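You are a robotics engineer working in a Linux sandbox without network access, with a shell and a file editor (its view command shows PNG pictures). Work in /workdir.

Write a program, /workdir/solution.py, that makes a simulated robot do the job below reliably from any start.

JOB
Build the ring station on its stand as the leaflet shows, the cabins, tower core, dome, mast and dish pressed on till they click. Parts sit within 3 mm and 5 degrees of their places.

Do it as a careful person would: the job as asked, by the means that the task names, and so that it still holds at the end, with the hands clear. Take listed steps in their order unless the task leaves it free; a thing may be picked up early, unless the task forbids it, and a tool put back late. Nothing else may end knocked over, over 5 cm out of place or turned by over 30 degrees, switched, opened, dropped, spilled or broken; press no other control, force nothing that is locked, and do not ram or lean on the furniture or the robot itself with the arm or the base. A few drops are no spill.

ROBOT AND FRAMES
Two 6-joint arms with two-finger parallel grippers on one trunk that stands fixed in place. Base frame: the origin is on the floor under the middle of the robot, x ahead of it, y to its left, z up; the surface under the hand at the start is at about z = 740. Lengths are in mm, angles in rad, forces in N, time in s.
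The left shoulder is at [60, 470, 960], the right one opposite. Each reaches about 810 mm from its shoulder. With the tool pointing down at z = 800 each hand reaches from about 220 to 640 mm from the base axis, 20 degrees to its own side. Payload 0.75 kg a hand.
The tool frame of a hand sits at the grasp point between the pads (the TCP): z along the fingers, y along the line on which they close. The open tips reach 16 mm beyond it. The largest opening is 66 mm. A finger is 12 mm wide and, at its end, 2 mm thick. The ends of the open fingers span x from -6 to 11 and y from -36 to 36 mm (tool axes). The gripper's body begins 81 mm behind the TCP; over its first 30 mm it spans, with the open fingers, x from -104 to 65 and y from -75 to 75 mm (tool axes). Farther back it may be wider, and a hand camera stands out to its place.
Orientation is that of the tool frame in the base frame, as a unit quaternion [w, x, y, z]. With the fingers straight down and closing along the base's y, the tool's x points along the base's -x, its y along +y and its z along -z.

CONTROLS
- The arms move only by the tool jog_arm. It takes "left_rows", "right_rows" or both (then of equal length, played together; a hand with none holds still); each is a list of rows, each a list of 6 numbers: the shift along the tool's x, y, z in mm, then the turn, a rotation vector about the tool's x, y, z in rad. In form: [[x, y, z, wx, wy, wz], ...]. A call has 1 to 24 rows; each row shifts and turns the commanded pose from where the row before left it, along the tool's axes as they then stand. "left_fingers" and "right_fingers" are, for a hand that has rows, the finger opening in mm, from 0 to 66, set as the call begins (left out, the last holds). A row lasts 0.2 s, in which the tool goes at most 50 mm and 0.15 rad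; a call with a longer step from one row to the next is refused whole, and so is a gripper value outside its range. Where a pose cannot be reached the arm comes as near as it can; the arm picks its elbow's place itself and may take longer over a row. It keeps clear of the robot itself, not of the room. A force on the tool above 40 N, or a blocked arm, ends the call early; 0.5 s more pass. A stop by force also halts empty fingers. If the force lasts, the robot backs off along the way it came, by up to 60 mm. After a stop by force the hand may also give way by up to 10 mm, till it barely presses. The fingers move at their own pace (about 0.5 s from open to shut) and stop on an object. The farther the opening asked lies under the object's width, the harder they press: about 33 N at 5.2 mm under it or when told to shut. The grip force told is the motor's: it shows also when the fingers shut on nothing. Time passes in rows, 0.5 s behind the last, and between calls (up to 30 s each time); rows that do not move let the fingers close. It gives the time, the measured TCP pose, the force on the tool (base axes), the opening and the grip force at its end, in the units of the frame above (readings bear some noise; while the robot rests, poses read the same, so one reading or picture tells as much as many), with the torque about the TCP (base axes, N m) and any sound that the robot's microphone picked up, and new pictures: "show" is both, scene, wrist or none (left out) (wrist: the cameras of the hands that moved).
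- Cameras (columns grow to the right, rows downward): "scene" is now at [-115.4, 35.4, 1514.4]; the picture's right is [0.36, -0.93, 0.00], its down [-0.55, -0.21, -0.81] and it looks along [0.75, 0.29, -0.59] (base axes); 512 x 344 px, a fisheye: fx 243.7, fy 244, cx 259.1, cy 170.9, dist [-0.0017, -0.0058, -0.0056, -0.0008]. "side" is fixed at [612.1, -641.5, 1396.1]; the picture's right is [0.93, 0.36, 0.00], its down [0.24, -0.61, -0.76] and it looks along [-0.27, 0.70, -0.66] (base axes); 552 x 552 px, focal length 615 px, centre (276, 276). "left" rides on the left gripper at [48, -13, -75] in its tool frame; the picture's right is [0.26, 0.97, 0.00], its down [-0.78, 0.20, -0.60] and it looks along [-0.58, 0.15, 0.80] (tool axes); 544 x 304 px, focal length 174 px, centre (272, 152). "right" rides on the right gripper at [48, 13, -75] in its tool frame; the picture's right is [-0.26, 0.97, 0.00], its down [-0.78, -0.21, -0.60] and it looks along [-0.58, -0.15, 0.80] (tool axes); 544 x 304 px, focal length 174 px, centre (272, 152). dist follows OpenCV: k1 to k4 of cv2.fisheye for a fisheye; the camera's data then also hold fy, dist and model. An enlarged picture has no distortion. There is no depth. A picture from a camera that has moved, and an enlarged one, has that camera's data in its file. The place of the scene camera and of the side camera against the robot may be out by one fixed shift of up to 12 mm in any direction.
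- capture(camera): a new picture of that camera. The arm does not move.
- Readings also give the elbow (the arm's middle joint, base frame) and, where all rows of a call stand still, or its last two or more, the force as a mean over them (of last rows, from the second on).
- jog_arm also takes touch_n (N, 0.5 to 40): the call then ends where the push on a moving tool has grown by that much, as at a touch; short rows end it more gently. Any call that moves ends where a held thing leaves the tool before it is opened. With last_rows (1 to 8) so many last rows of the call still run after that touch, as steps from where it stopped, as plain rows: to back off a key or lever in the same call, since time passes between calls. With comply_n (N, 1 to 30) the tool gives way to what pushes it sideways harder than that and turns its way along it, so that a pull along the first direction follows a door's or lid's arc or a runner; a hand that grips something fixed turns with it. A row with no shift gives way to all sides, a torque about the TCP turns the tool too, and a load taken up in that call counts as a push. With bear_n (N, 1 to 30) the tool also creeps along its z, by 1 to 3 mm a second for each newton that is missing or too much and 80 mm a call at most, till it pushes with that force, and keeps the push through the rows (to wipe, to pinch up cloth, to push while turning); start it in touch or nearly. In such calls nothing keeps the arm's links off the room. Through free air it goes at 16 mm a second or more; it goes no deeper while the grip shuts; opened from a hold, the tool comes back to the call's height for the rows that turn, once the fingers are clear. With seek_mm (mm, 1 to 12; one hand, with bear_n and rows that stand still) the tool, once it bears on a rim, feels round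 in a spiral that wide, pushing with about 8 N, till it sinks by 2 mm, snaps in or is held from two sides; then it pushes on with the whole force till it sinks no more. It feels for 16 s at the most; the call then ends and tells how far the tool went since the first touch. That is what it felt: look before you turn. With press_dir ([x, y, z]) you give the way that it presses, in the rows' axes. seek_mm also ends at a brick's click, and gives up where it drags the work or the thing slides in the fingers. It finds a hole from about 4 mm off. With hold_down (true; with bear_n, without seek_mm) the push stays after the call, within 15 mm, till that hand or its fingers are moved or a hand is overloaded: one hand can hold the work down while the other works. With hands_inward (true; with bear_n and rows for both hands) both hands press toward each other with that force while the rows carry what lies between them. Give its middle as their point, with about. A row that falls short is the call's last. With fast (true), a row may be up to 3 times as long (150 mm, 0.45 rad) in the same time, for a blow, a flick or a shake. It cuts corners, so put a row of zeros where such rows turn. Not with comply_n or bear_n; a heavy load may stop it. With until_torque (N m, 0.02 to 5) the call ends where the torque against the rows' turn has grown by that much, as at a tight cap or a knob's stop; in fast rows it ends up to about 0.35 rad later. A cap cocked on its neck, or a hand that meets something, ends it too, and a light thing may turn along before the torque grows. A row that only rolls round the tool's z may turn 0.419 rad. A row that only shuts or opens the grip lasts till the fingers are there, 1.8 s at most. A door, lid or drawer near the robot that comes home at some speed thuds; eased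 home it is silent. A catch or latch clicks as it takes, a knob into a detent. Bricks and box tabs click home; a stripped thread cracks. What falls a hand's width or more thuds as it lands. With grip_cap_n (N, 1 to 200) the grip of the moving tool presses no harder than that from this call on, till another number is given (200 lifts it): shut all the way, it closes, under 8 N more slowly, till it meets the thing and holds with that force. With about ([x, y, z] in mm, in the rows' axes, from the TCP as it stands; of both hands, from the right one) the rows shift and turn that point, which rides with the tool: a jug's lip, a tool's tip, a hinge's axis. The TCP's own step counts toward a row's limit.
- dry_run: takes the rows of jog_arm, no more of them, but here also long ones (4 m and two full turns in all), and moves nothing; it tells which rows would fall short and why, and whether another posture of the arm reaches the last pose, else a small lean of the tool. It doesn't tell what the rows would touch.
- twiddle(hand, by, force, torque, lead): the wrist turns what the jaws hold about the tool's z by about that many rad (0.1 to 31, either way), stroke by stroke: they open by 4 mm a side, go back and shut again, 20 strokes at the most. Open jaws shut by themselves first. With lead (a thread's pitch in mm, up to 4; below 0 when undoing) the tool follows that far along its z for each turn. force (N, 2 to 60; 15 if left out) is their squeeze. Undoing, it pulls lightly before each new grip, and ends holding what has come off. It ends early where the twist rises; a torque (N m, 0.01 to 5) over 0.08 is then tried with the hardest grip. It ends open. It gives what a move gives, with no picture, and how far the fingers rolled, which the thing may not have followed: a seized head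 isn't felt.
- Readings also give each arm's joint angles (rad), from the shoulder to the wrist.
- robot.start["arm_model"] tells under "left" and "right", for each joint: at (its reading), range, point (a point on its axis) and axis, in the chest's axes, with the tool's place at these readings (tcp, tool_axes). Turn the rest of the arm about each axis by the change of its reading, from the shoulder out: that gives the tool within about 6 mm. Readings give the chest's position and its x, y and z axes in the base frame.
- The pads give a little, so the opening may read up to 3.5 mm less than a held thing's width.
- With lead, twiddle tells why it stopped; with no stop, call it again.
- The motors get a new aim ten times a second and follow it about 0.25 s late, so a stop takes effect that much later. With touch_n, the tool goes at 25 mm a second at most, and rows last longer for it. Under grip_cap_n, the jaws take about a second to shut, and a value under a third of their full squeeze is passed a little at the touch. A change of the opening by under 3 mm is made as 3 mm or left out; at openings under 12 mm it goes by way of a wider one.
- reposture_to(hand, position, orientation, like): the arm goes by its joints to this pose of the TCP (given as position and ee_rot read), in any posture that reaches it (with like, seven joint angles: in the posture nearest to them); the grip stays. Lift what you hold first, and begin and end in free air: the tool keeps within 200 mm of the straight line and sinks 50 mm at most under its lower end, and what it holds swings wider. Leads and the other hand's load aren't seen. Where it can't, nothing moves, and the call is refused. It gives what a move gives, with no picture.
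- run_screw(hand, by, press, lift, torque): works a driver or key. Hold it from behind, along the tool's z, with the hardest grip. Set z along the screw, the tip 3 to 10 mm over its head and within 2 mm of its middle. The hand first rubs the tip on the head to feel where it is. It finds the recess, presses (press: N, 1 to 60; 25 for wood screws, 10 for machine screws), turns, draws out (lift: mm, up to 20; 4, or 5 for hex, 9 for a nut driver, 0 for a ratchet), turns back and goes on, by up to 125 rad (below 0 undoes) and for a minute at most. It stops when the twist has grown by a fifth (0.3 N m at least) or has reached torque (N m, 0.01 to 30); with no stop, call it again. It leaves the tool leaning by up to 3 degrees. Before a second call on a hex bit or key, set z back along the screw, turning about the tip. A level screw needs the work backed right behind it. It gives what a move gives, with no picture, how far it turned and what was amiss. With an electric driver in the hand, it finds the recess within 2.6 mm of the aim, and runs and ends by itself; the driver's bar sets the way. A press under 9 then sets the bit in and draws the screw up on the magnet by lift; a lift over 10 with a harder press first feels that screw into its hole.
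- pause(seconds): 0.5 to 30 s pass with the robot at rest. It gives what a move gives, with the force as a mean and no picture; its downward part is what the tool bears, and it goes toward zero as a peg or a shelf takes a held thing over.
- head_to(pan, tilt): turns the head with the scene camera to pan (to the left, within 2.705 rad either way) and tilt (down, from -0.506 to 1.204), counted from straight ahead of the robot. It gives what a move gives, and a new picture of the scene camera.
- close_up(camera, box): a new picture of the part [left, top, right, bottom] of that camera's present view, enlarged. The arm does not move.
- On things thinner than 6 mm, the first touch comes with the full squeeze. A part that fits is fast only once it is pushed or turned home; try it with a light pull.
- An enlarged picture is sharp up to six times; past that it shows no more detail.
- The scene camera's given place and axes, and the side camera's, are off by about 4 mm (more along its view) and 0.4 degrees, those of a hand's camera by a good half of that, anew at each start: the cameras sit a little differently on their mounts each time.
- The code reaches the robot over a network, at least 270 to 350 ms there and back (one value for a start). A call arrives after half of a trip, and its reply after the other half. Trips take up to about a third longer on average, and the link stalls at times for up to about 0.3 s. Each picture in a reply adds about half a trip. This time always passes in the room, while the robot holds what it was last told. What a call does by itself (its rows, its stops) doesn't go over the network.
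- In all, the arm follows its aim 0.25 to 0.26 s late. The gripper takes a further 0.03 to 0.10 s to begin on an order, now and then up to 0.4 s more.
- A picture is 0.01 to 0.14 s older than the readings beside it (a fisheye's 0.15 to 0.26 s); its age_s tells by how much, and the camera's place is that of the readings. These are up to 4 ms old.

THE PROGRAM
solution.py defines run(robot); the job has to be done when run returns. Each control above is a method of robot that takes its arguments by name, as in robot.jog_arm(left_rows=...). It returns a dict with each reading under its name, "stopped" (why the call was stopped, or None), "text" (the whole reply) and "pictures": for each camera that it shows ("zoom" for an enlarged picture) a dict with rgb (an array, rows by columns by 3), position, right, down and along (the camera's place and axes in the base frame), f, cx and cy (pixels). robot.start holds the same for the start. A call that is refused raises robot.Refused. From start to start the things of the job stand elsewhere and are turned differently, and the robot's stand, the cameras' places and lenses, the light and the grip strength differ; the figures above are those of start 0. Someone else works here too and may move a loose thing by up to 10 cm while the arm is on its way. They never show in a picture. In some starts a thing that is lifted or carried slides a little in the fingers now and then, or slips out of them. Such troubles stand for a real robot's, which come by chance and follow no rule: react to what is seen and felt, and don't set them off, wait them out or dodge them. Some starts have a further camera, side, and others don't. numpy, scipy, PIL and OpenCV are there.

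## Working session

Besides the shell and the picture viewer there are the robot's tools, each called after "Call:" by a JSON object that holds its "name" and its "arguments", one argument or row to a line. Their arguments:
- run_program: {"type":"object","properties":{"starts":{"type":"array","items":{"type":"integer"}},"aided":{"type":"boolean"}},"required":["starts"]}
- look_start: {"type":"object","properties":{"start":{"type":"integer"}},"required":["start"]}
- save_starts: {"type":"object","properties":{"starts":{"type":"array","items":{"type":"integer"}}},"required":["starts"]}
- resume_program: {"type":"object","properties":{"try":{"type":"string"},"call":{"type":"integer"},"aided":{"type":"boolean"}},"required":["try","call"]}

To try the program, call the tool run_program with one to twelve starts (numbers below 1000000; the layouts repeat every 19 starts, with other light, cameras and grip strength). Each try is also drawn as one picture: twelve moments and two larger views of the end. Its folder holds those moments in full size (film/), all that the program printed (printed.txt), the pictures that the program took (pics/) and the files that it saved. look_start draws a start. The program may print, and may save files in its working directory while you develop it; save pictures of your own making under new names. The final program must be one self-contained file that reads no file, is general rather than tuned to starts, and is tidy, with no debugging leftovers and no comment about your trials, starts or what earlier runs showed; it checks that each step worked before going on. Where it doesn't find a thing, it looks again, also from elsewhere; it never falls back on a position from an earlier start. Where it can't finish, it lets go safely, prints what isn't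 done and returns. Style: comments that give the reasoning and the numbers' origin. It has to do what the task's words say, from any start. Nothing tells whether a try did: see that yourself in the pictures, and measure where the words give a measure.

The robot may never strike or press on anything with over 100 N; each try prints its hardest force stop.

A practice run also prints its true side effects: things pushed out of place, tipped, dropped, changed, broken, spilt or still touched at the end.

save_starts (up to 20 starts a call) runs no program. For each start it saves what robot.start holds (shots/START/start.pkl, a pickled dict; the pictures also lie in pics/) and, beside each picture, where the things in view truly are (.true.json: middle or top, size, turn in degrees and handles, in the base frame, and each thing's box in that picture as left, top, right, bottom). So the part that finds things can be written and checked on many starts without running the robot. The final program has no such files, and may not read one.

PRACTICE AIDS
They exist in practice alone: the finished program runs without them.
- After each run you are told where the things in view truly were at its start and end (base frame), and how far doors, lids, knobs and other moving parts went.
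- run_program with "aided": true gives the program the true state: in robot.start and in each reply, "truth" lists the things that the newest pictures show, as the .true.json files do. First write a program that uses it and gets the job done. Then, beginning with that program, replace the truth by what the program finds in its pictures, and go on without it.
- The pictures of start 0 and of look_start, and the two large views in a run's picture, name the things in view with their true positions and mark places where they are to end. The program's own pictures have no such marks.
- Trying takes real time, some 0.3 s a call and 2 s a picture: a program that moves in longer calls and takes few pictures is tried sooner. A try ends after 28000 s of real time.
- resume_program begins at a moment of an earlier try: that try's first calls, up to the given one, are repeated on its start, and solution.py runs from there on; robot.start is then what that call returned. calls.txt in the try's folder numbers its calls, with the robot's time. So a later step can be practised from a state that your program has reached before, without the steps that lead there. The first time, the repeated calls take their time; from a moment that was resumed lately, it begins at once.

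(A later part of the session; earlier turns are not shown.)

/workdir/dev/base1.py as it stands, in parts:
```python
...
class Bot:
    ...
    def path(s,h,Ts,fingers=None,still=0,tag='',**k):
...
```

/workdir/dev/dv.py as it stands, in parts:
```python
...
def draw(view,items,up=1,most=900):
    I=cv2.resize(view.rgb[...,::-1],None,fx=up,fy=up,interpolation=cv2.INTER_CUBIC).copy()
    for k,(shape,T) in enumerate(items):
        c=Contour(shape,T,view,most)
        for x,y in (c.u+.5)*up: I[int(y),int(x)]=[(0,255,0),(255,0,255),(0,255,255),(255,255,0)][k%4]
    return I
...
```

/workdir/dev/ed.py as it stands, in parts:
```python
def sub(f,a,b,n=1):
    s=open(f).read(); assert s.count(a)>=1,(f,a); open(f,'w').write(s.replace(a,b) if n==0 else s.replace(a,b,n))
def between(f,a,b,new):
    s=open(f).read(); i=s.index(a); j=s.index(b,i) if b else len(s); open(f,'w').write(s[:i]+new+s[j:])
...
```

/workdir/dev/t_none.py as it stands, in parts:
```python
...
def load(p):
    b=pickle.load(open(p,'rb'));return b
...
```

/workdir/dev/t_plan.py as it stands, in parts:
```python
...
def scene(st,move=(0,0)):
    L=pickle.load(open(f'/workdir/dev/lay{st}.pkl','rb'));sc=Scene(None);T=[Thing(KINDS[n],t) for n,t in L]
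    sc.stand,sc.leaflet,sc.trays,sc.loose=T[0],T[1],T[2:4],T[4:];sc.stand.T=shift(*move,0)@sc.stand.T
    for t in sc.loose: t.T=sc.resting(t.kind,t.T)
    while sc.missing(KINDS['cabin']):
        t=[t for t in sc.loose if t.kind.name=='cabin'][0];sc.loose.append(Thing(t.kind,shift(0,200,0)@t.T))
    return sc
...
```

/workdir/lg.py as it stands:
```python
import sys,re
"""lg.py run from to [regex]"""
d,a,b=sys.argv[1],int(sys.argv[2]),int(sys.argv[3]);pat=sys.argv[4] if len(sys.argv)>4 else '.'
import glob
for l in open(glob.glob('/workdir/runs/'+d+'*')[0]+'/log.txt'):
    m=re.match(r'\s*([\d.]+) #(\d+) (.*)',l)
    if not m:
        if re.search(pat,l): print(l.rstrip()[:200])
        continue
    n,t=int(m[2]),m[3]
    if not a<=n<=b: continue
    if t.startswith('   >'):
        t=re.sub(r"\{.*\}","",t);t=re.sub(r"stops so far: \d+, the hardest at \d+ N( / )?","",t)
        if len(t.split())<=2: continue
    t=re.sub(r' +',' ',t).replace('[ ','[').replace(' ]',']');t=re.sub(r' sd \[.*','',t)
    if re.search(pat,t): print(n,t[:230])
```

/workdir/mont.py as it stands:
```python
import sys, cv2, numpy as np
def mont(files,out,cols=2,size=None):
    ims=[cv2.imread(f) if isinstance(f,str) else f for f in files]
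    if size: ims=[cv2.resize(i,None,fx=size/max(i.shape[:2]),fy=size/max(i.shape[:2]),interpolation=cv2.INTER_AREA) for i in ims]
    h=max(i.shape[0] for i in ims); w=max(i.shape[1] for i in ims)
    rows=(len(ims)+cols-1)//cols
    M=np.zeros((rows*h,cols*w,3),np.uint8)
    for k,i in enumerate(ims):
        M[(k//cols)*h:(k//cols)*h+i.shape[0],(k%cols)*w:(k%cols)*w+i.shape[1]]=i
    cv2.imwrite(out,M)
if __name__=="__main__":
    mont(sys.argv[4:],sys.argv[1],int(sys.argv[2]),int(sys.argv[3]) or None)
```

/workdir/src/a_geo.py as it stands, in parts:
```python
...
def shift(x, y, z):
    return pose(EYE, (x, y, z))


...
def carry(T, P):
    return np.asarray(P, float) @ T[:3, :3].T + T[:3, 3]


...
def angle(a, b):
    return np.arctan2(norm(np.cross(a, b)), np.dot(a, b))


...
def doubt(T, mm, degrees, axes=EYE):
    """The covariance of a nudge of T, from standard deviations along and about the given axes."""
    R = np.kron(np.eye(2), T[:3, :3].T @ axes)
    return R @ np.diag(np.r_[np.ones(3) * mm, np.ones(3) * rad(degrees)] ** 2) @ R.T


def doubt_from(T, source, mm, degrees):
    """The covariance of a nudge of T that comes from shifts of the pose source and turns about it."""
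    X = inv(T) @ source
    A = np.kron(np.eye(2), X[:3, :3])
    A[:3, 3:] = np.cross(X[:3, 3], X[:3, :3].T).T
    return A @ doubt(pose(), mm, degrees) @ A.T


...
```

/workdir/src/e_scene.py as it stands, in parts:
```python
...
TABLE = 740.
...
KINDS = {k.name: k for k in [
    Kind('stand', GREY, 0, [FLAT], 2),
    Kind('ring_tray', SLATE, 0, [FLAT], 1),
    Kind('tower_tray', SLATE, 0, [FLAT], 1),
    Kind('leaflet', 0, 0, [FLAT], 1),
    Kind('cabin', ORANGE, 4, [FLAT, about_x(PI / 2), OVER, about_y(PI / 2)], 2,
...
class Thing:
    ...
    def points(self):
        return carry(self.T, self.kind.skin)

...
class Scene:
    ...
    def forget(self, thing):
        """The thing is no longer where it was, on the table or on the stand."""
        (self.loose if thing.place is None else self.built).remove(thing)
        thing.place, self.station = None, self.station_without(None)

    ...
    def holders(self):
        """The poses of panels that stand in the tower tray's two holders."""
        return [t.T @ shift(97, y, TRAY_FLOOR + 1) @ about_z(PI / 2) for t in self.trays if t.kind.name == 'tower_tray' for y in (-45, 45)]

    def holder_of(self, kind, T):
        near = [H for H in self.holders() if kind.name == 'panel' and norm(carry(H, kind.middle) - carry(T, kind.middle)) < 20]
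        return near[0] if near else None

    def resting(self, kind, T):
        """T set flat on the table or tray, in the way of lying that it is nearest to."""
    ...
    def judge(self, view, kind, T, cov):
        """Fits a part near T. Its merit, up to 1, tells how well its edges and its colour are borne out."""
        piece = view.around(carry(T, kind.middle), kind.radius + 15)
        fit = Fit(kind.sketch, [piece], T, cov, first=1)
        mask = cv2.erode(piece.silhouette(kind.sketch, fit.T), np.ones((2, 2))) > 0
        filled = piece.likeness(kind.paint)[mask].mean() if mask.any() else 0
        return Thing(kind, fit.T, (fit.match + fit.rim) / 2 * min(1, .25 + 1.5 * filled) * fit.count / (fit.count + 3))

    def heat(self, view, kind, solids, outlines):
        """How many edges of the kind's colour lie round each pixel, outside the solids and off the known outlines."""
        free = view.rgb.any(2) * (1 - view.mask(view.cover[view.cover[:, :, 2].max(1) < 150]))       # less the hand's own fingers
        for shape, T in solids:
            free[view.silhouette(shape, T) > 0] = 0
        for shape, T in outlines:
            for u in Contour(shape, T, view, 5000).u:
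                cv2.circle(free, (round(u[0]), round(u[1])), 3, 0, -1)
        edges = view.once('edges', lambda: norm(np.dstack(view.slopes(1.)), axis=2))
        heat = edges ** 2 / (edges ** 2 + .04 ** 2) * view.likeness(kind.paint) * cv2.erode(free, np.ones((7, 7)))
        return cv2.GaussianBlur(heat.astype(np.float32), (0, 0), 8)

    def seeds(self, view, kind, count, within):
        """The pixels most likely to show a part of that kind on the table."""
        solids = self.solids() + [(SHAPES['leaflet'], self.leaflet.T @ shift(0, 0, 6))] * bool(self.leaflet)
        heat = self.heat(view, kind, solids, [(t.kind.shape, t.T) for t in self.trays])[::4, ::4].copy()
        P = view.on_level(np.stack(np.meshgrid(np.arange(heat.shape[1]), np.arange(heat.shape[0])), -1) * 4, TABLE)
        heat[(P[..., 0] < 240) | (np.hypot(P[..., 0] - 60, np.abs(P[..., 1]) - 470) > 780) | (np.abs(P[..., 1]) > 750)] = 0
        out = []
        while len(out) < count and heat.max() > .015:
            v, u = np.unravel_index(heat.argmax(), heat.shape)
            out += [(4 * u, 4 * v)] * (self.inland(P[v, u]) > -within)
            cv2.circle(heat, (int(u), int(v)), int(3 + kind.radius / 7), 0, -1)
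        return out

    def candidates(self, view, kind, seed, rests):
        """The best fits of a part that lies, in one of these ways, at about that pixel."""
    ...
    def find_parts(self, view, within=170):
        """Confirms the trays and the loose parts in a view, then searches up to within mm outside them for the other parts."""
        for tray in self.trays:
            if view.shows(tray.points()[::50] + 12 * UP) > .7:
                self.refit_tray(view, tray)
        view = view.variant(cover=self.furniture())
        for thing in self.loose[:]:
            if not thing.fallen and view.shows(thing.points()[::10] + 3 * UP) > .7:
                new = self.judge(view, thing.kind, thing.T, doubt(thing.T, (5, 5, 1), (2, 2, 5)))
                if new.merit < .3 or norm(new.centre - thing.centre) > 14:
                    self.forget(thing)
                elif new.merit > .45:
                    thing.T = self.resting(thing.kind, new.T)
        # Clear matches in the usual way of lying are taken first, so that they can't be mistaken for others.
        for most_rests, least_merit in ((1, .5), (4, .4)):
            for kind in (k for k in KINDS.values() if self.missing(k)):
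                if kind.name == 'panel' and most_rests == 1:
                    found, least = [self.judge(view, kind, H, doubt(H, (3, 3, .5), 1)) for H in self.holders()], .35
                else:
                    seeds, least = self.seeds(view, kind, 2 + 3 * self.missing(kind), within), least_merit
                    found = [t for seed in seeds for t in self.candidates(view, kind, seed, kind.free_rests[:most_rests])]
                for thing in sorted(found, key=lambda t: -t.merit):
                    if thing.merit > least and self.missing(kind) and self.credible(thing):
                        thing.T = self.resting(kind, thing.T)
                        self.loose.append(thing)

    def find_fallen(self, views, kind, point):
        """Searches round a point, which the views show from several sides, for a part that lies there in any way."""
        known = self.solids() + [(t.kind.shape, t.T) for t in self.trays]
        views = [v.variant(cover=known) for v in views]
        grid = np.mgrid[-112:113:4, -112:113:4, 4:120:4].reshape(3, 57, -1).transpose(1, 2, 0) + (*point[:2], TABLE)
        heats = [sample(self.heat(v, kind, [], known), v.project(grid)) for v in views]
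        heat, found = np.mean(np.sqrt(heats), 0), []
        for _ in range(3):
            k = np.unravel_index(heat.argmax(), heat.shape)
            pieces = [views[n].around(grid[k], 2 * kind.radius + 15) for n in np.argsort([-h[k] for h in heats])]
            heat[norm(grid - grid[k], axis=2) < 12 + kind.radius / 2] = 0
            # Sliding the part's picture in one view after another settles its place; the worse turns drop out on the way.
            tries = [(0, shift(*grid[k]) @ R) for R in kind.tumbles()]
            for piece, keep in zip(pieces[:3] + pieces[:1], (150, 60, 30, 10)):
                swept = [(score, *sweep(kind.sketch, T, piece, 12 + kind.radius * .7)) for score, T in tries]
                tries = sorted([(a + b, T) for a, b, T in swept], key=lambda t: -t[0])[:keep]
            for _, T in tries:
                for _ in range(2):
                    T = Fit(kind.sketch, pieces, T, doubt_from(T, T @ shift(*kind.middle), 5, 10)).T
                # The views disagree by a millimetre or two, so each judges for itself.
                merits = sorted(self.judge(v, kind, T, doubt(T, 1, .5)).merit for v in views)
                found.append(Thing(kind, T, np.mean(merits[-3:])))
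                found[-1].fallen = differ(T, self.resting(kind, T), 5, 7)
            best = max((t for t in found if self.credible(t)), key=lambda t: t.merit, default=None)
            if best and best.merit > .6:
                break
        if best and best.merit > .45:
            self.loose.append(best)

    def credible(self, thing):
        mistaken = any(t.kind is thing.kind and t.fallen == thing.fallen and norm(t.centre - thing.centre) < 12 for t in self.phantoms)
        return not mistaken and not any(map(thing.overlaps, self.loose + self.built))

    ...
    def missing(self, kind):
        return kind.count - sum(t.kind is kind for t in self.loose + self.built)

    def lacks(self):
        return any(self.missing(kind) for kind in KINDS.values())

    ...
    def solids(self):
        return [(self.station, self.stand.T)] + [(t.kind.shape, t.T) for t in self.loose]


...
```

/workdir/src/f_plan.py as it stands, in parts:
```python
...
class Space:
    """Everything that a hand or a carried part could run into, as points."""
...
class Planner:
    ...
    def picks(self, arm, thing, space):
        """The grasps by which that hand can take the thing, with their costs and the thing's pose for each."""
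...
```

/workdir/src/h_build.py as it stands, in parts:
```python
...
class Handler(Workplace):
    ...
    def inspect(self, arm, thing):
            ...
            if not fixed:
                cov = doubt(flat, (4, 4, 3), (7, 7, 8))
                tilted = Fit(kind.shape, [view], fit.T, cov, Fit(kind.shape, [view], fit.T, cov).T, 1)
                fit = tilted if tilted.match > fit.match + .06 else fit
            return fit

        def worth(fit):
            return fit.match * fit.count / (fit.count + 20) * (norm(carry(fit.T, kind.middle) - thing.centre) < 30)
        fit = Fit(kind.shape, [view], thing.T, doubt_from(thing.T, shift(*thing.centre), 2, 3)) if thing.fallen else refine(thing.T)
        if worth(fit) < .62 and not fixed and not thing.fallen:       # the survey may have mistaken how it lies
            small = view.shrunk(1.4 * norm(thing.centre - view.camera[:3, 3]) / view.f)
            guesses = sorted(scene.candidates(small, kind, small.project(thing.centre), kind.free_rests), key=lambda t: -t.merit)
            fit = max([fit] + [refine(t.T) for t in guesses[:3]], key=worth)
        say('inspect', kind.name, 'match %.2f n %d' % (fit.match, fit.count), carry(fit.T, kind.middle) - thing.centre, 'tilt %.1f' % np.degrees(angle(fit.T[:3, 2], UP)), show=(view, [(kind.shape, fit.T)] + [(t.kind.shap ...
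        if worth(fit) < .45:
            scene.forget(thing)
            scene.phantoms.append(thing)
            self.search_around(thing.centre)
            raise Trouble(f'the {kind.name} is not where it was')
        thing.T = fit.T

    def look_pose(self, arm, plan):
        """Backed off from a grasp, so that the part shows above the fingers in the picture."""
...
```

```bash
cd /workdir/dev; cat > /tmp/t1.py <<'E'
import sys; sys.path[:0]=['/workdir/dev']
from devrun import *
vs,sc,pt,tt=pickle.load(open('/workdir/runs/029_start23/dbg/0313_before.pkl','rb'))
print(pt,[(t.kind.name,t.centre) for t in sc.loose+sc.phantoms])
print([t for t in tt if t['name']=='ring segment'])
for i,v in enumerate(vs): cv2.imwrite('/tmp/v%d.png'%i,v.rgb[...,::-1]);print(v.rgb.shape)
E
python3 /tmp/t1.py; cd ..; python3 mont.py /tmp/m.png 2 600 /tmp/v0.png /tmp/v1.png /tmp/v2.png /tmp/v3.png
```

```text
[446.11 -47.86 775.  ] [('cabin', array([295.51,  20.47, 754.6 ])), ('cabin', array([495.5 ,   7.84, 754.6 ])), ('cabin', array([420.5 ,  17.01, 754.6 ])), ('cabin', array([349.26,  36.89, 754.6 ])), ('deck', array([ 412.9 , -429.54,  750.  ])), ('dish', array([ 312.47, -474.32,  754.  ])), ('mast', array([ 360.53, -372.89,  750.95])), ('dome', array([ 357.74, -333.71,  756.87])), ('panel', array([ 487.73, -435.47,  784.  ])), ('panel', array([ 488.74, -345.47,  784.  ])), ('core', array([301.57, -10.34, 759.03])), ('segment', array([446.11, -47.86, 744.75]))]
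[{'name': 'ring segment', 'centre': [360.0, -107.0, 793.0], 'size': [113.0, 32.0, 10.0], 'yaw': 36.0, 'tilt': 0, 'foot_top_z': [788.0, 798.0]}, {'name': 'ring segment', 'centre': [460.0, -123.0, 793.0], 'size': [113.0, 32.0, 10.0], 'yaw': -54.0, 'tilt': 0, 'foot_top_z': [788.0, 798.0]}, {'name': 'ring segment', 'centre': [448.0, -12.0, 757.0], 'size': [113.0, 32.0, 10.0], 'yaw': -116.0, 'tilt': 137, 'foot_top_z': [740.0, 774.0]}, {'name': 'ring segment', 'centre': [343.0, -208.0, 793.0], 'size': [113.0, 32.0, 10.0], 'yaw': 126.0, 'tilt': 0, 'foot_top_z': [788.0, 798.0]}]
(304, 544, 3)
(304, 544, 3)
(304, 544, 3)
(304, 544, 3)
```

View /tmp/m.png

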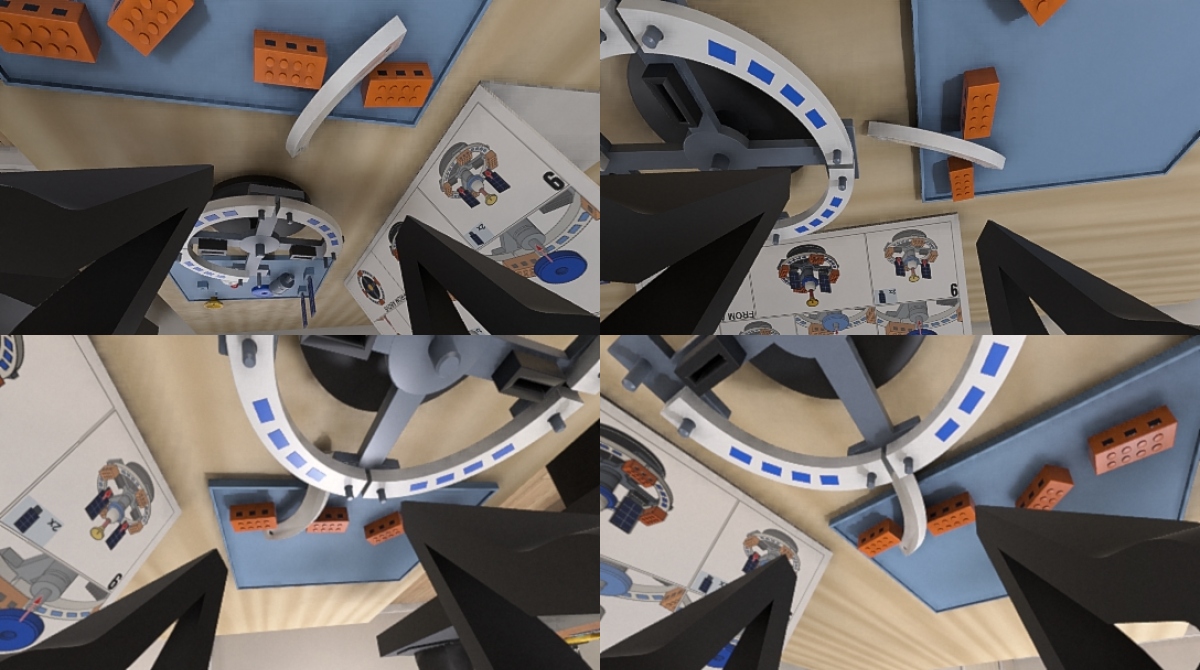

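```bash
cd /workdir/dev; cat > /tmp/t1.py <<'E'
import sys; sys.path[:0]=['/workdir/dev']
from devrun import *
vs,sc,pt,tt=pickle.load(open('/workdir/runs/029_start23/dbg/0313_before.pkl','rb'))
print([(t.kind.name,t.centre,round(t.merit,2)) for t in sc.loose]);print([(t.kind.name,t.centre) for t in sc.phantoms])
E
python3 /tmp/t1.py; cd ..; python3 lg.py 028_start23 0 300 'scan|TROUBLE|DROP|LANDED' | cut -c1-330; ls runs/028_start23/dbg | grep scan
```

```text
[('cabin', array([295.51,  20.47, 754.6 ]), np.float64(0.91)), ('cabin', array([495.5 ,   7.84, 754.6 ]), np.float64(0.91)), ('cabin', array([420.5 ,  17.01, 754.6 ]), np.float64(0.9)), ('cabin', array([349.26,  36.89, 754.6 ]), np.float64(0.7)), ('deck', array([ 412.9 , -429.54,  750.  ]), np.float64(0.91)), ('dish', array([ 312.47, -474.32,  754.  ]), np.float64(0.82)), ('mast', array([ 360.53, -372.89,  750.95]), np.float64(0.73)), ('dome', array([ 357.74, -333.71,  756.87]), np.float64(0.86)), ('panel', array([ 487.73, -435.47,  784.  ]), np.float64(0.69)), ('panel', array([ 488.74, -345.47,  784.  ]), np.float64(0.56)), ('core', array([301.57, -10.34, 759.03]), np.float64(0.53))]
[('segment', array([446.11, -47.86, 744.75]))]
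73 scan 15 [('cabi', 0.91), ('cabi', 0.91), ('cabi', 0.9), ('cabi', 0.7), ('segm', 0.93), ('segm', 0.91), ('segm', 0.9), ('segm', 0.71), ('deck', 0.91), ('dish', 0.82), ('mast', 0.73), ('dome', 0.86), ('pane', 0.69), ('pane', 0.56), 
81 scan 15 [('cabi', 0.91), ('cabi', 0.91), ('cabi', 0.9), ('cabi', 0.7), ('segm', 0.93), ('segm', 0.91), ('segm', 0.9), ('segm', 0.71), ('deck', 0.91), ('dish', 0.82), ('mast', 0.73), ('dome', 0.86), ('pane', 0.69), ('pane', 0.56), 
95 DROP segment [467.58 -63.8 855.58] r 116
98 TROUBLE injected drop
98 TROUBLE the segment slipped out
107 LANDED [(array([185., 313., 5.]), 364, 0), (array([29., 286., 10.]), 288, 0), (array([43., 149., 17.]), 155, 137), (array([-103., 303., 10.]), 321, 0)]
128 DROP segment [429.51 -81.89 859.03] r 84
130 TROUBLE injected drop
130 TROUBLE the segment slipped out
140 LANDED [(array([102., 62., 5.]), 119, 0), (array([31., 287., 10.]), 288, 0), (array([45., 150., 17.]), 156, 137), (array([-101., 304., 10.]), 320, 0)]
230 TROUBLE the segment has moved
298 TROUBLE the segment is not where it was
0073_scan.jpg
0073_scan.pkl
0081_scan.jpg
0081_scan.pkl
```

```bash
cd /workdir; python3 lg.py 028_start23 0 90 'scan' | cut -c200-400; python3 mont.py /tmp/m.png 2 800 runs/028_start23/dbg/0073_scan.jpg runs/028_start23/dbg/0081_scan.jpg
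```

```text
, ('pane', 0.69), ('pane', 0.56), 
, ('pane', 0.69), ('pane', 0.56), 
```

View /tmp/m.png

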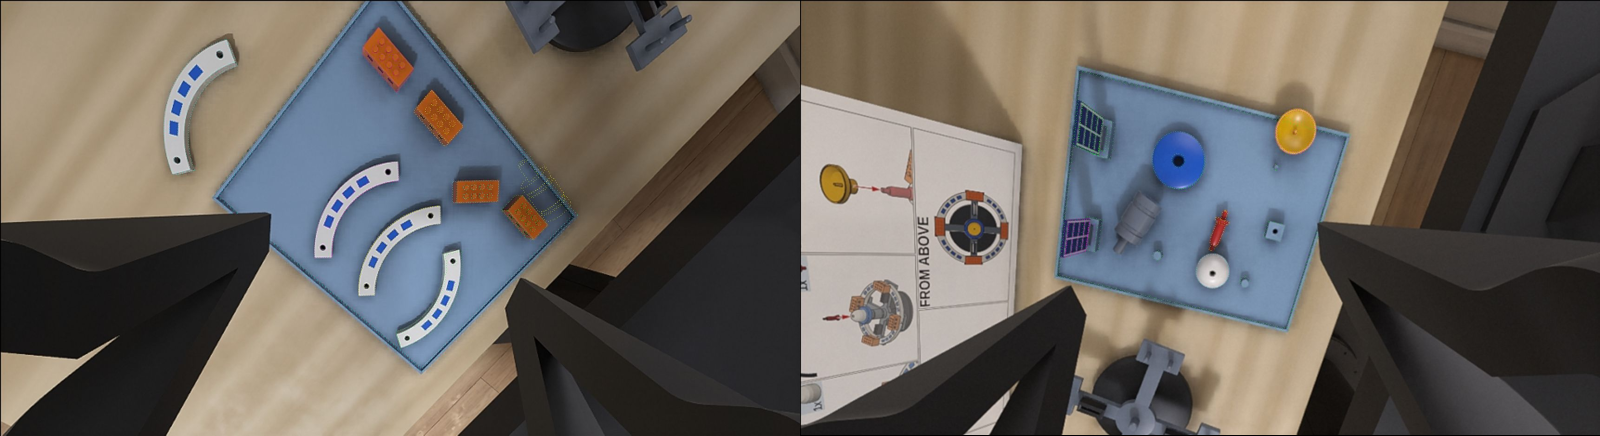

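```bash
cd /workdir; cat > /tmp/e.py <<'E'
import sys; sys.path.insert(0,'/workdir/dev')
from ed import *
sub(S,'''        for shape, T in solids:
            free[view''','''        for shape, T in solids + ([(SHAPES['leaflet'], self.leaflet.T @ shift(0, 0, 6))] if self.leaflet else []):
            free[view''')
sub(S,'''outside the solids and off the known outlines."""''','''outside the solids and the leaflet and off the known outlines."""''')
sub(S,'''        solids = self.solids() + [(SHAPES['leaflet'], self.leaflet.T @ shift(0, 0, 6))] * bool(self.leaflet)
        heat = self.heat(view, kind, solids, [''','''        heat = self.heat(view, kind, self.solids(), [''')
sub(S,'''                elif new.merit > .45:
                    thing.T = self.resting(thing.kind, new.T)
''','''                elif new.merit > .45:
                    thing.T, thing.merit = self.resting(thing.kind, new.T), max(thing.merit, new.merit)
''')
between(S,'''            for kind in (k for k in KINDS.values() if self.missing(k)):
                if kind.name == 'panel' and most''','''    def find_fallen''','''            for kind in (k for k in KINDS.values() if self.wanted(k)):
                if kind.name == 'panel' and most_rests == 1:
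                    found, least = [self.judge(view, kind, H, doubt(H, (3, 3, .5), 1)) for H in self.holders()], .35
                else:
                    seeds, least = self.seeds(view, kind, 2 + 3 * self.wanted(kind), within), least_merit
                    found = [t for seed in seeds for t in self.candidates(view, kind, seed, kind.free_rests[:most_rests])]
                for thing in sorted(found, key=lambda t: -t.merit):
                    if thing.merit > least and self.wanted(kind) and self.credible(thing):
                        thing.T = self.resting(kind, thing.T)
                        self.loose.append(thing)
                        if self.missing(kind) < 0:      # one too many: the least likely was a mistake
                            self.forget(min(self.doubtful(kind) + [thing], key=lambda t: t.merit))

''')
sub(S,'''    def lacks(self):''','''    def doubtful(self, kind):
        return [t for t in self.loose if t.kind is kind and t.merit < .6 and self.holder_of(kind, t.T) is None]

    def wanted(self, kind):
        return self.missing(kind) + len(self.doubtful(kind))

    def lacks(self):''')
sub(S,'''        return not mistaken and not any(''','''        return not mistaken and thing.points()[:, 2].min() > TABLE - 6 and not any(''')
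sub(H,'''        thing.T = fit.T

    def look_pose''','''        thing.T, thing.merit = fit.T, max(thing.merit, worth(fit))

    def look_pose''')
E
python3 /tmp/e.py; cat dev/ed.py; sed -n '/def find_parts/,/def find_fallen/p' src/e_scene.py
cat > /tmp/t1.py <<'E'
import sys; sys.path[:0]=['/workdir/dev']
from devrun import *
vs,sc,pt,tt=pickle.load(open('/workdir/runs/029_start23/dbg/0313_before.pkl','rb'))
t0=time.time();sc.find_fallen(vs,KINDS['segment'],pt);t=sc.loose[-1];print(time.time()-t0,t.kind.name,t.merit,t.centre,np.degrees(angle(t.T[:3,2],UP)))
v,items=pickle.load(open('/workdir/runs/028_start23/dbg/0081_scan.pkl','rb'))
t0=time.time();sc.find_parts(v);print(time.time()-t0,[(t.kind.name,t.centre,round(t.merit,2)) for t in sc.loose])
E
python3 /tmp/t1.py
```

```text
def sub(f,a,b,n=1):
    s=open(f).read(); assert s.count(a)>=1,(f,a); open(f,'w').write(s.replace(a,b) if n==0 else s.replace(a,b,n))
def between(f,a,b,new):
    s=open(f).read(); i=s.index(a); j=s.index(b,i) if b else len(s); open(f,'w').write(s[:i]+new+s[j:])
GEO,M,V,A,S,P,G,H=['/workdir/src/'+n+'.py' for n in 'a_geo b_models c_vis d_arm e_scene f_plan g_job h_build'.split()]
    def find_parts(self, view, within=170):
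        """Confirms the trays and the loose parts in a view, then searches up to within mm outside them for the other parts."""
        for tray in self.trays:
            if view.shows(tray.points()[::50] + 12 * UP) > .7:
                self.refit_tray(view, tray)
        view = view.variant(cover=self.furniture())
        for thing in self.loose[:]:
            if not thing.fallen and view.shows(thing.points()[::10] + 3 * UP) > .7:
                new = self.judge(view, thing.kind, thing.T, doubt(thing.T, (5, 5, 1), (2, 2, 5)))
                if new.merit < .3 or norm(new.centre - thing.centre) > 14:
                    self.forget(thing)
                elif new.merit > .45:
                    thing.T, thing.merit = self.resting(thing.kind, new.T), max(thing.merit, new.merit)
        # Clear matches in the usual way of lying are taken first, so that they can't be mistaken for others.
        for most_rests, least_merit in ((1, .5), (4, .4)):
            for kind in (k for k in KINDS.values() if self.wanted(k)):
                if kind.name == 'panel' and most_rests == 1:
                    found, least = [self.judge(view, kind, H, doubt(H, (3, 3, .5), 1)) for H in self.holders()], .35
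                else:
                    seeds, least = self.seeds(view, kind, 2 + 3 * self.wanted(kind), within), least_merit
                    found = [t for seed in seeds for t in self.candidates(view, kind, seed, kind.free_rests[:most_rests])]
                for thing in sorted(found, key=lambda t: -t.merit):
                    if thing.merit > least and self.wanted(kind) and self.credible(thing):
                        thing.T = self.resting(kind, thing.T)
                        self.loose.append(thing)
                        if self.missing(kind) < 0:      # one too many: the least likely was a mistake
                            self.forget(min(self.doubtful(kind) + [thing], key=lambda t: t.merit))

    def find_fallen(self, views, kind, point):
13.603083610534668 segment 0.8997061508447146 [451.12  -8.31 756.18] 137.01670714556164
1.1026294231414795 [('cabin', array([295.51,  20.47, 754.6 ]), np.float64(0.91)), ('cabin', array([495.5 ,   7.84, 754.6 ]), np.float64(0.91)), ('cabin', array([420.5 ,  17.01, 754.6 ]), np.float64(0.9)), ('cabin', array([349.26,  36.89, 754.6 ]), np.float64(0.7)), ('deck', array([ 418.33, -428.63,  750.  ]), np.float64(0.91)), ('dish', array([ 318.3 , -475.09,  754.  ]), np.float64(0.82)), ('mast', array([ 365.46, -373.83,  750.95]), np.float64(0.73)), ('dome', array([ 361.37, -333.61,  756.87]), np.float64(0.89)), ('panel', array([ 492.53, -431.24,  784.  ]), np.float64(0.78)), ('panel', array([ 492.09, -341.24,  784.  ]), np.float64(0.6)), ('segment', array([451.12,  -8.31, 756.18]), np.float64(0.9)), ('core', array([ 450.03, -358.86,  759.03]), np.float64(0.65))]
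```

```bash
cd /workdir; cat > /tmp/e.py <<'E'
import sys; sys.path.insert(0,'/workdir/dev')
from ed import *
sub(S,'''return not mistaken and thing.points()[:, 2].min() > TABLE - 6 and not any(''','''return not mistaken and not any(''')
sub(S,'''best = max((t for t in found if self.credible(t)), key''','''best = max((t for t in found if t.points()[:, 2].min() > TABLE - 5 and self.credible(t)), key''')
E
python3 /tmp/e.py
```

```text
(no output)
```

Call:
{"name": "resume_program", "arguments": {
  "try": "028_start23",
  "call": 292,
  "aided": true
}}

```text
start 23: the program ran to its end; ended at 773 s after 144 calls; force stops 0; side effects: none; picture: runs/030_start23/film.png
truly, at the start (base frame, mm): station stand middle [402.0, -166.0, 773.0], turned 171.0 degrees; ring segment middle [590.0, 152.0, 745.0], turned -79.0 degrees; cabin middle [484.0, 9.0, 754.0], turned -92.0 degrees; ring segment middle [434.0, 125.0, 750.0], turned -92.0 degrees; cabin middle [420.0, 11.0, 754.0], turned -92.0 degrees; ring segment middle [376.0, 127.0, 750.0], turned -92.0 degrees; cabin middle [349.0, 32.0, 754.0], turned -47.0 degrees; ring segment middle [302.0, 142.0, 750.0], turned 102.0 degrees; cabin middle [292.0, 15.0, 754.0], turned -92.0 degrees; deck ring middle [412.0, -433.0, 750.0], turned -90.0 degrees; solar panel middle [487.0, -347.0, 785.0], turned -90.0 degrees; solar panel middle [486.0, -437.0, 785.0], turned -90.0 degrees; tower core middle [444.0, -365.0, 759.0], turned -23.0 degrees; dome middle [356.0, -338.0, 756.0], turned 3.0 degrees; mast middle [360.0, -378.0, 751.0], turned 152.0 degrees; radar dish middle [312.0, -479.0, 754.0], turned 80.0 degrees
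truly, at the end (base frame, mm): station stand middle [402.0, -166.0, 773.0], turned 171.0 degrees; ring segment middle [360.0, -107.0, 793.0], turned 36.0 degrees; cabin middle [494.0, 2.0, 754.0], turned -81.0 degrees; ring segment middle [460.0, -123.0, 793.0], turned -54.0 degrees; cabin middle [419.0, 12.0, 754.0], turned -91.0 degrees; ring segment middle [445.0, -224.0, 793.0], turned -144.0 degrees; cabin middle [349.0, 32.0, 754.0], turned -47.0 degrees; ring segment middle [344.0, -208.0, 793.0], turned 126.0 degrees; cabin middle [292.0, 15.0, 754.0], turned -92.0 degrees; deck ring middle [412.0, -433.0, 750.0], turned -90.0 degrees; solar panel middle [487.0, -347.0, 785.0], turned -90.0 degrees; solar panel middle [486.0, -437.0, 785.0], turned -90.0 degrees; tower core middle [444.0, -365.0, 759.0], turned -23.0 degrees; dome middle [356.0, -338.0, 756.0], turned 3.0 degrees; mast middle [360.0, -378.0, 751.0], turned 152.0 degrees; radar dish middle [312.0, -479.0, 754.0], turned 80.0 degrees
```

```bash
cd /workdir; python3 lg.py 030_start23 0 900 '.' | grep -v 'station match' | cut -c1-200 | head -70
```

```text
292 == checkpoint segment 3 cpu 1
298 inspect segment match 0.44 n 340 [-1.46 5.89 24.01] tilt 172.5
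313 before
313 fallen [('segment', 0.91, array([451.11, -8.34, 756.1]), 137)] False
313 TROUBLE the segment is not where it was
329 placed segment match 0.92 n 876 [-0.07 0.1 0.24 0.09 -0.46 -0.03] true [-2. -0. 0.2] t 0
329 placed segment match 0.94 n 726 [-0.23 0.12 0.58 -0.28 -0.78 -0.17] true [-2. -0. 0.2] t 0
329 placed segment match 0.89 n 587 [-0.2 -0.11 0.19 -0.15 -0.47 -0.02] true [-2. -0. 0.2] t 0
329 == checkpoint segment 3 cpu 24
329 TROUBLE no hand can take the segment
345 placed segment match 0.92 n 876 [-0.11 0.05 0.22 0.07 -0.38 -0.02] true [-2. -0. 0.2] t 0
345 placed segment match 0.93 n 726 [-0.22 0.09 0.56 -0.28 -0.79 -0.15] true [-2. -0. 0.2] t 0
345 placed segment match 0.87 n 585 [-0.21 -0.11 0.17 -0.16 -0.41 -0.03] true [-2. -0. 0.2] t 0
345 before
345 fallen [('segment', 0.91, array([451.11, -8.34, 756.1]), 137)] False
345 == checkpoint segment 3 cpu 37
345 TROUBLE no hand can take the segment
361 placed segment match 0.93 n 872 [-0.07 0.08 0.22 0.1 -0.49 -0.01] true [-2. -0. 0.2] t 0
361 placed segment match 0.93 n 717 [-0.23 0.11 0.61 -0.28 -0.76 -0.14] true [-2. -0. 0.2] t 0
361 placed segment match 0.89 n 576 [-0.2 -0.12 0.14 -0.17 -0.2 -0.03] true [-2. -0. 0.2] t 0
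361 == checkpoint segment 3 cpu 50
367 inspect segment match 0.75 n 332 [-8.19 -2.11 6.18] tilt 135.7
367 pick left segment cost 42.2 lean 46 width 9.5 skew [0. 0. 0.] [439.01 -10.78 765.46] relay
371 second match 0.95 n 173 [-0.59 -2.35 -1.39]
376 at grasp [-0.89 0.48 -0.54 0.35 -0.46 0.32] [-1.2 2.2 2.4]
377 gripped 9.3
379 held match 0.97 n 324 [1.54 0.23 6.24 -3.24 -0.46 0.29] true [10.3 5.6 -5.1] t 137
382 held match 0.84 n 269 [-0.86 -1.29 -2.93 2.18 -0.99 -1.34] true [-1. 8.3 -2.] t 40
385 set down segment [-1.94 1. 1.63 -0.03 0.44 -0.1]
387 == checkpoint segment 3 cpu 58
394 inspect segment match 0.92 n 449 [-0.1 -0.05 0.77] tilt 2.0
394 pick right segment cost 5.2 lean 28 width 17 skew [0. 0. 0.] [319.06 142.49 748.91] 
398 second match 0.92 n 418 [0.17 0.07 0.64]
400 at grasp [-0.61 -0.27 -0. 0.05 0.18 0.04] [0.2 2. 1.3]
401 gripped 16.5
403 held match 0.83 n 314 [-0.03 0.46 -0.47 -1.84 -0.42 -0.46] true [5.7 -0.2 -0.2] t 0
406 held match 0.89 n 306 [-0.29 -0.57 0.45 1.88 -0.25 0.96] true [-0. -1.6 -1.1] t 1
413 held match 0.88 n 399 [0.1 0.13 -0.12 -0.51 0.11 -0.27] true [0.8 -1.5 -0.5] t 2
413 miss [0.69 0.33 0.79 0.47 0.15 0.11]
414 lined up [0.2 -0.11 -0.07 -0.1 0.07 -0.09] true [0.2 -1.9 -1.] t 1
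415 lowered 20.0 [0.33 0.23 -19.66 -0.03 -0.05 -0.05] [-2.6 -1.5 3.2]
416 lowered 17.5 [-0.27 -0.12 -17.06 -0.06 -0. 0.09] [-2.7 -0.4 2.7]
417 lowered 14.5 [-0.14 -0.43 -14.69 -0.13 0.04 0.03] [-1.3 -0.1 4.2]
418 lowered 11.0 [0.1 0.42 -10.67 0.07 -0.04 0.01] [-3.5 -1.2 2.5]
419 lowered 7.0 [-0.24 0.36 -6.73 0.08 -0.02 0.02] [-2.2 -1.1 3.6]
420 lowered 3.0 [-0.38 0.07 -3.25 0.09 -0.07 0.04] [-3.3 -2.4 4.5]
421 lowered 0.5 [-0.22 -0.27 -1.45 -0.04 -0.08 0.06] [-3.7 -2.3 6.]
422 pressed 4 [-0.35 -0.16 -1.1 -0.08 -0.03 0.09] [-0.7 -1.9 9.1]
423 relaxed [-0.34 -0.15 -1.02 0.02 -0.02 0.16] [-1.7 -2.3 6.1] true [0.5 -1.4 -0.5] t 0
426 placed segment match 0.94 n 434 [0.1 0.46 1.27 0.04 -0.36 -0.06] true [1. -1. 0.2] t 0
436 placed segment match 0.94 n 790 [0.12 0.1 0.27 0.2 -0.59 -0.12] true [1. -1. 0.2] t 0
436 placed segment match 0.92 n 855 [-0.05 0.04 0.1 -0.04 -0.48 -0.03] true [1. -1. 0.2] t 0
436 placed segment match 0.94 n 712 [-0.22 0.11 0.49 -0.07 -0.88 -0.19] true [1. -1. 0.2] t 0
436 placed segment match 0.87 n 575 [-0.14 -0.12 0.3 -0.19 -0.39 -0.04] true [1. -1. 0.2] t 0
436 == checkpoint cabin 4 cpu 62
436 end cpu 62 mem 312
```

```bash
cd /workdir; cat > /tmp/e.py <<'E'
import sys; sys.path.insert(0,'/workdir/dev')
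from ed import *
sub(H,'''doubt_from(thing.T, shift(*thing.centre), 2, 3)) if thing.fallen''','''doubt_from(thing.T, shift(*thing.centre), .5, 1)) if thing.fallen''')
E
python3 /tmp/e.py; cat > solution.py <<'E'
import sys; sys.path[:0]=['/workdir/src','/workdir/dev']
import devrun
def run(robot): devrun.run(robot,most=6,resume='/workdir/runs/028_start19/ck573.pkl',stop=lambda b,n:len(b.scene.built)>=8)
E
```

```text
(no output)
```

Call:
{"name": "resume_program", "arguments": {
  "try": "028_start19",
  "call": 573,
  "aided": true
}}

```text
start 19: the program ran to its end; ended at 1337 s after 98 calls; force stops 0; side effects: none; picture: runs/031_start19/film.png
truly, at the start (base frame, mm): station stand middle [431.0, -8.0, 773.0], turned 87.0 degrees; ring segment middle [625.0, 283.0, 745.0], turned 60.0 degrees; cabin middle [546.0, 162.0, 754.0], turned -90.0 degrees; ring segment middle [492.0, 276.0, 750.0], turned -90.0 degrees; cabin middle [482.0, 162.0, 754.0], turned -90.0 degrees; ring segment middle [434.0, 276.0, 750.0], turned -90.0 degrees; cabin middle [418.0, 162.0, 754.0], turned -90.0 degrees; ring segment middle [376.0, 276.0, 750.0], turned -90.0 degrees; cabin middle [354.0, 162.0, 754.0], turned -90.0 degrees; deck ring middle [474.0, -258.0, 750.0], turned -21.0 degrees; solar panel middle [537.0, -187.0, 785.0], turned -88.0 degrees; solar panel middle [540.0, -277.0, 785.0], turned -88.0 degrees; tower core middle [487.0, -167.0, 759.0], turned -118.0 degrees; dome middle [402.0, -197.0, 756.0], turned 81.0 degrees; mast middle [417.0, -249.0, 751.0], turned -97.0 degrees; radar dish middle [344.0, -210.0, 754.0], turned -17.0 degrees
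truly, at the end (base frame, mm): station stand middle [431.0, -8.0, 773.0], turned 86.0 degrees; ring segment middle [485.0, 39.0, 793.0], turned -49.0 degrees; cabin middle [510.0, -14.0, 807.0], turned 176.0 degrees; ring segment middle [478.0, -63.0, 793.0], turned -139.0 degrees; cabin middle [437.0, 72.0, 807.0], turned 86.0 degrees; ring segment middle [376.0, -55.0, 793.0], turned 131.0 degrees; cabin middle [376.0, 46.0, 757.0], turned -42.0 degrees; ring segment middle [384.0, 47.0, 793.0], turned 41.0 degrees; cabin middle [351.0, -2.0, 807.0], turned -4.0 degrees; deck ring middle [474.0, -258.0, 750.0], turned -21.0 degrees; solar panel middle [537.0, -187.0, 785.0], turned -88.0 degrees; solar panel middle [540.0, -277.0, 785.0], turned -88.0 degrees; tower core middle [487.0, -167.0, 759.0], turned -118.0 degrees; dome middle [402.0, -197.0, 756.0], turned 81.0 degrees; mast middle [417.0, -249.0, 751.0], turned -97.0 degrees; radar dish middle [344.0, -210.0, 754.0], turned -17.0 degrees
['1 cabin not fitted', '1 core not fitted', '1 deck not fitted', '1 dome not fitted', '1 mast not fitted', '1 dish not fitted', '2 panel not fitted']
```

```bash
cd /workdir; python3 lg.py 031_start19 0 1900 '.' | grep -v 'station match\|placed segment\|lowered' | cut -c1-200 | head -70
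```

```text
573 == checkpoint cabin 7 cpu 2
573 TROUBLE no hand can take the cabin
589 placed cabin clicked match 0.76 n 549 [0.02 -0.26 0.17 -0.09 -0.17 0.91] true [-0.8 0.3 -0.6] t 0
589 placed cabin clicked match 0.71 n 596 [0.01 -0.36 0.31 -0.1 0.12 0.02] true [-0.8 0.3 -0.6] t 0
589 placed cabin clicked match 0.74 n 800 [0.14 -0.01 0.28 0.7 -0.35 0.3] true [-0.8 0.3 -0.6] t 0
589 before
589 fallen [] False
589 == checkpoint cabin 7 cpu 44
594 inspect cabin match 0.65 n 107 [10.16 -8.38 6.52] tilt 91.5
594 == checkpoint cabin 7 cpu 91
594 TROUBLE no hand can take the cabin
610 placed cabin clicked match 0.74 n 547 [0.03 -0.25 0.18 -0.17 -0.13 0.95] true [-0.8 0.3 -0.6] t 0
610 placed cabin clicked match 0.71 n 592 [-0.04 -0.35 0.3 -0.05 0.11 0.01] true [-0.8 0.3 -0.6] t 0
610 placed cabin clicked match 0.74 n 798 [0.12 -0.04 0.22 0.52 -0.26 0.27] true [-0.8 0.3 -0.6] t 0
610 == checkpoint cabin 7 cpu 130
610 TROUBLE no hand can take the cabin
626 placed cabin clicked match 0.72 n 540 [0.06 -0.29 0.2 -0.19 -0.15 0.96] true [-0.8 0.3 -0.6] t 0
626 placed cabin clicked match 0.74 n 643 [0.18 -0.21 0.45 0.77 -0.43 -0.21] true [-0.8 0.3 -0.6] t 0
626 placed cabin clicked match 0.75 n 778 [0.26 -0.1 0.36 0.68 -0.6 0.19] true [-0.8 0.3 -0.6] t 0
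626 == checkpoint cabin 7 cpu 170
630 inspect cabin match 0.56 n 121 [7.21 22.66 -3.64] tilt 174.7
634 inspect cabin match 0.74 n 69 [-4.97 4.48 13.72] tilt 95.1
634 == checkpoint cabin 7 cpu 207
634 TROUBLE no hand can take the cabin
653 placed cabin clicked match 0.73 n 541 [-0.01 -0.38 0.13 -0.15 -0.14 0.84] true [-0.8 0.3 -0.6] t 0
653 placed cabin clicked match 0.69 n 586 [0.1 -0.33 0.32 -0.04 0.04 -0.03] true [-0.8 0.3 -0.6] t 0
653 placed cabin clicked match 0.74 n 794 [0.25 -0.06 0.28 0.56 -0.64 0.16] true [-0.8 0.3 -0.6] t 0
653 == checkpoint cabin 7 cpu 241
653 TROUBLE no hand can take the cabin
669 placed cabin clicked match 0.73 n 544 [-0.04 -0.32 0.11 -0.11 -0.14 0.82] true [-0.8 0.3 -0.6] t 0
669 placed cabin clicked match 0.74 n 593 [0.11 -0.37 0.37 0. 0.04 -0.05] true [-0.8 0.3 -0.6] t 0
669 placed cabin clicked match 0.76 n 781 [0.17 -0.08 0.29 0.63 -0.59 0.12] true [-0.8 0.3 -0.6] t 0
669 == checkpoint cabin 7 cpu 272
669 TROUBLE no hand can take the cabin
671 undone ['1 cabin not fitted', '1 core not fitted', '1 deck not fitted', '1 dome not fitted', '1 mast not fitted', '1 dish not fitted', '2 panel not fitted']
671 end cpu 298 mem 302
```

```bash
cd /workdir; python3 mont.py /tmp/m.png 2 700 runs/031_start19/dbg/0594_inspect.jpg runs/031_start19/dbg/0630_inspect.jpg runs/031_start19/dbg/0634_inspect.jpg runs/031_start19/dbg/0589_station.jpg; cd dev; python3 - <<'E'
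from devrun import *
vs,sc,pt,tt=pickle.load(open('/workdir/runs/031_start19/dbg/0589_before.pkl','rb'))
print([(t.kind.name,t.centre,round(t.merit,2),np.degrees(angle(t.T[:3,2],UP))) for t in sc.loose if t.kind.name=='cabin'],sc.stand.centre)
print([t for t in tt if t['name']=='cabin'])
E
```

```text
[('cabin', array([369.36,  48.94, 760.75]), np.float64(0.52), np.float64(90.0))] [431.71  -8.85 772.9 ]
[{'name': 'cabin', 'centre': [510.0, -14.0, 807.0], 'size': [20.0, 42.0, 18.0], 'yaw': 176.0, 'tilt': 0, 'foot_top_z': [798.0, 816.0]}, {'name': 'cabin', 'centre': [437.0, 72.0, 807.0], 'size': [20.0, 42.0, 18.0], 'yaw': 86.0, 'tilt': 0, 'foot_top_z': [798.0, 816.0]}, {'name': 'cabin', 'centre': [376.0, 46.0, 757.0], 'size': [20.0, 42.0, 18.0], 'yaw': -42.0, 'tilt': 82, 'foot_top_z': [740.0, 774.0]}, {'name': 'cabin', 'centre': [351.0, -2.0, 807.0], 'size': [20.0, 42.0, 18.0], 'yaw': -4.0, 'tilt': 0, 'foot_top_z': [798.0, 816.0]}]
```

View /tmp/m.png

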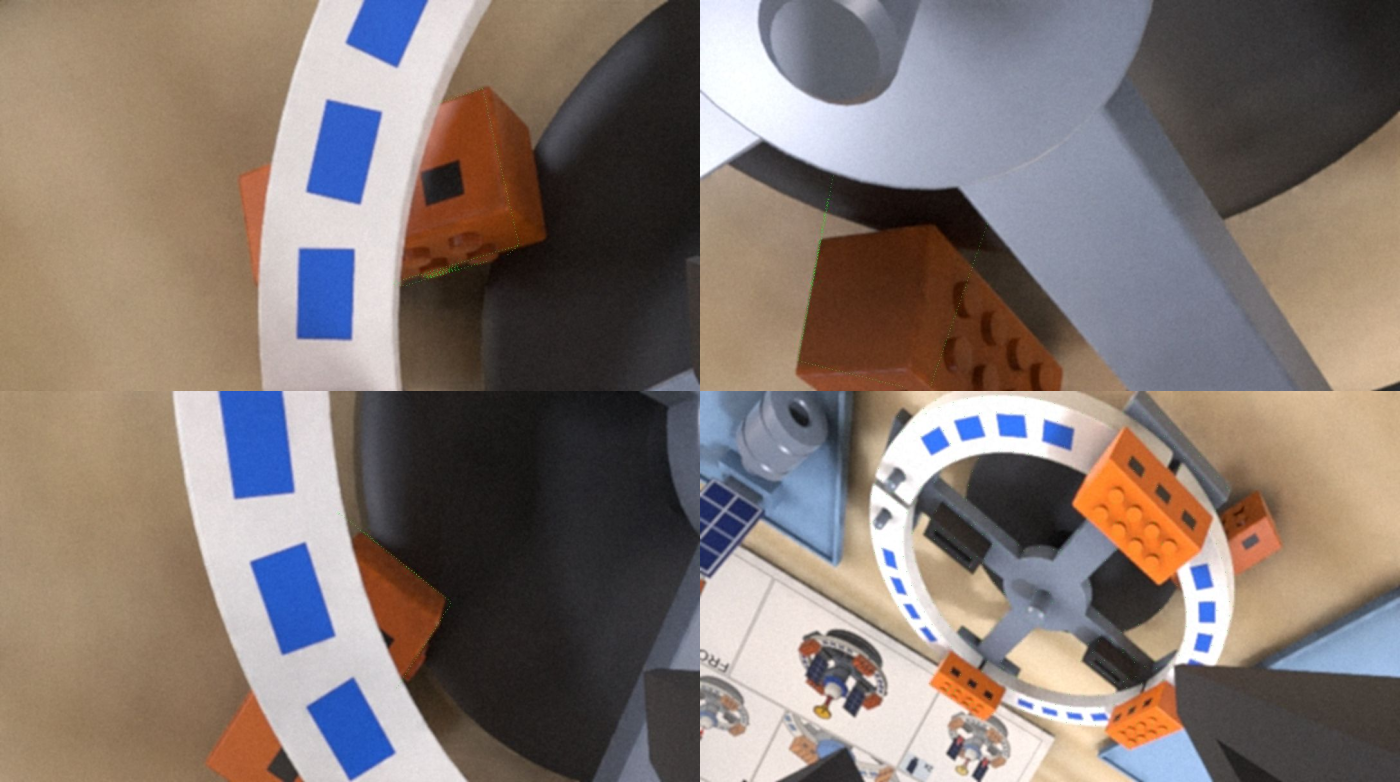

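```bash
cd /workdir/dev; cat > /tmp/t2.py <<'E'
import sys; sys.path[:0]=['/workdir/dev']
from devrun import *
vs,sc,pt,tt=pickle.load(open('/workdir/runs/031_start19/dbg/0589_before.pkl','rb'))
b=pickle.load(open('/workdir/runs/028_start19/ck573.pkl','rb'))
c=[t for t in sc.loose if t.kind.name=='cabin'][0];sc.forget(c);print(pt)
t0=time.time();sc.find_fallen(vs,KINDS['cabin'],pt);t=sc.loose[-1];print(time.time()-t0,t.kind.name,t.merit,t.centre,np.degrees(angle(t.T[:3,2],UP)),t.fallen)
b.scene=b.planner.scene=sc
if t.kind.name=='cabin':
  for least in(-1,-2.5,-4):
    b.planner.least=least
    for arm in b.arms:
        t0=time.time();p=b.planner.picks(arm,t,Space(sc,t));print(least,arm.name,len(p),time.time()-t0,[(round(x[0],1),x[1].width,round(norm((carry(x[2]@x[1].G,TIP-40*UP)-sc.stand.centre)[:2])),round(np.degrees(angle((x[2]@x[1].G)[:3,2],-UP)))) for x in p[:4]])
for i,v in enumerate(vs): cv2.imwrite('/tmp/v%d.png'%i,draw(v,[(t.kind.shape,t.T)],2))
E
python3 /tmp/t2.py; cd ..;  python3 mont.py /tmp/m.png 2 700 /tmp/v0.png /tmp/v1.png /tmp/v2.png /tmp/v3.png
```

```text
[379.92  50.09 775.  ]
numpy/_core/fromnumeric.py:3860: RuntimeWarning: Mean of empty slice.
  return _methods._mean(a, axis=axis, dtype=dtype,
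numpy/_core/_methods.py:144: RuntimeWarning: invalid value encountered in scalar divide
  ret = ret.dtype.type(ret / rcount)
Traceback (most recent call last):
  File "/tmp/t2.py", line 6, in <module>
    t0=time.time();sc.find_fallen(vs,KINDS['cabin'],pt);t=sc.loose[-1];print(time.time()-t0,t.kind.name,t.merit,t.centre,np.degrees(angle(t.T[:3,2],UP)),t.fallen)
                   ~~~~~~~~~~~~~~^^^^^^^^^^^^^^^^^^^^^^
  File "/workdir/src/e_scene.py", line 337, in find_fallen
    heat[norm(grid - grid[k], axis=2) < 12 + kind.radius / 2] = 0
    ~~~~^^^^^^^^^^^^^^^^^^^^^^^^^^^^^^^^^^^^^^^^^^^^^^^^^^^^^
TypeError: 'numpy.float64' object does not support item assignment
```

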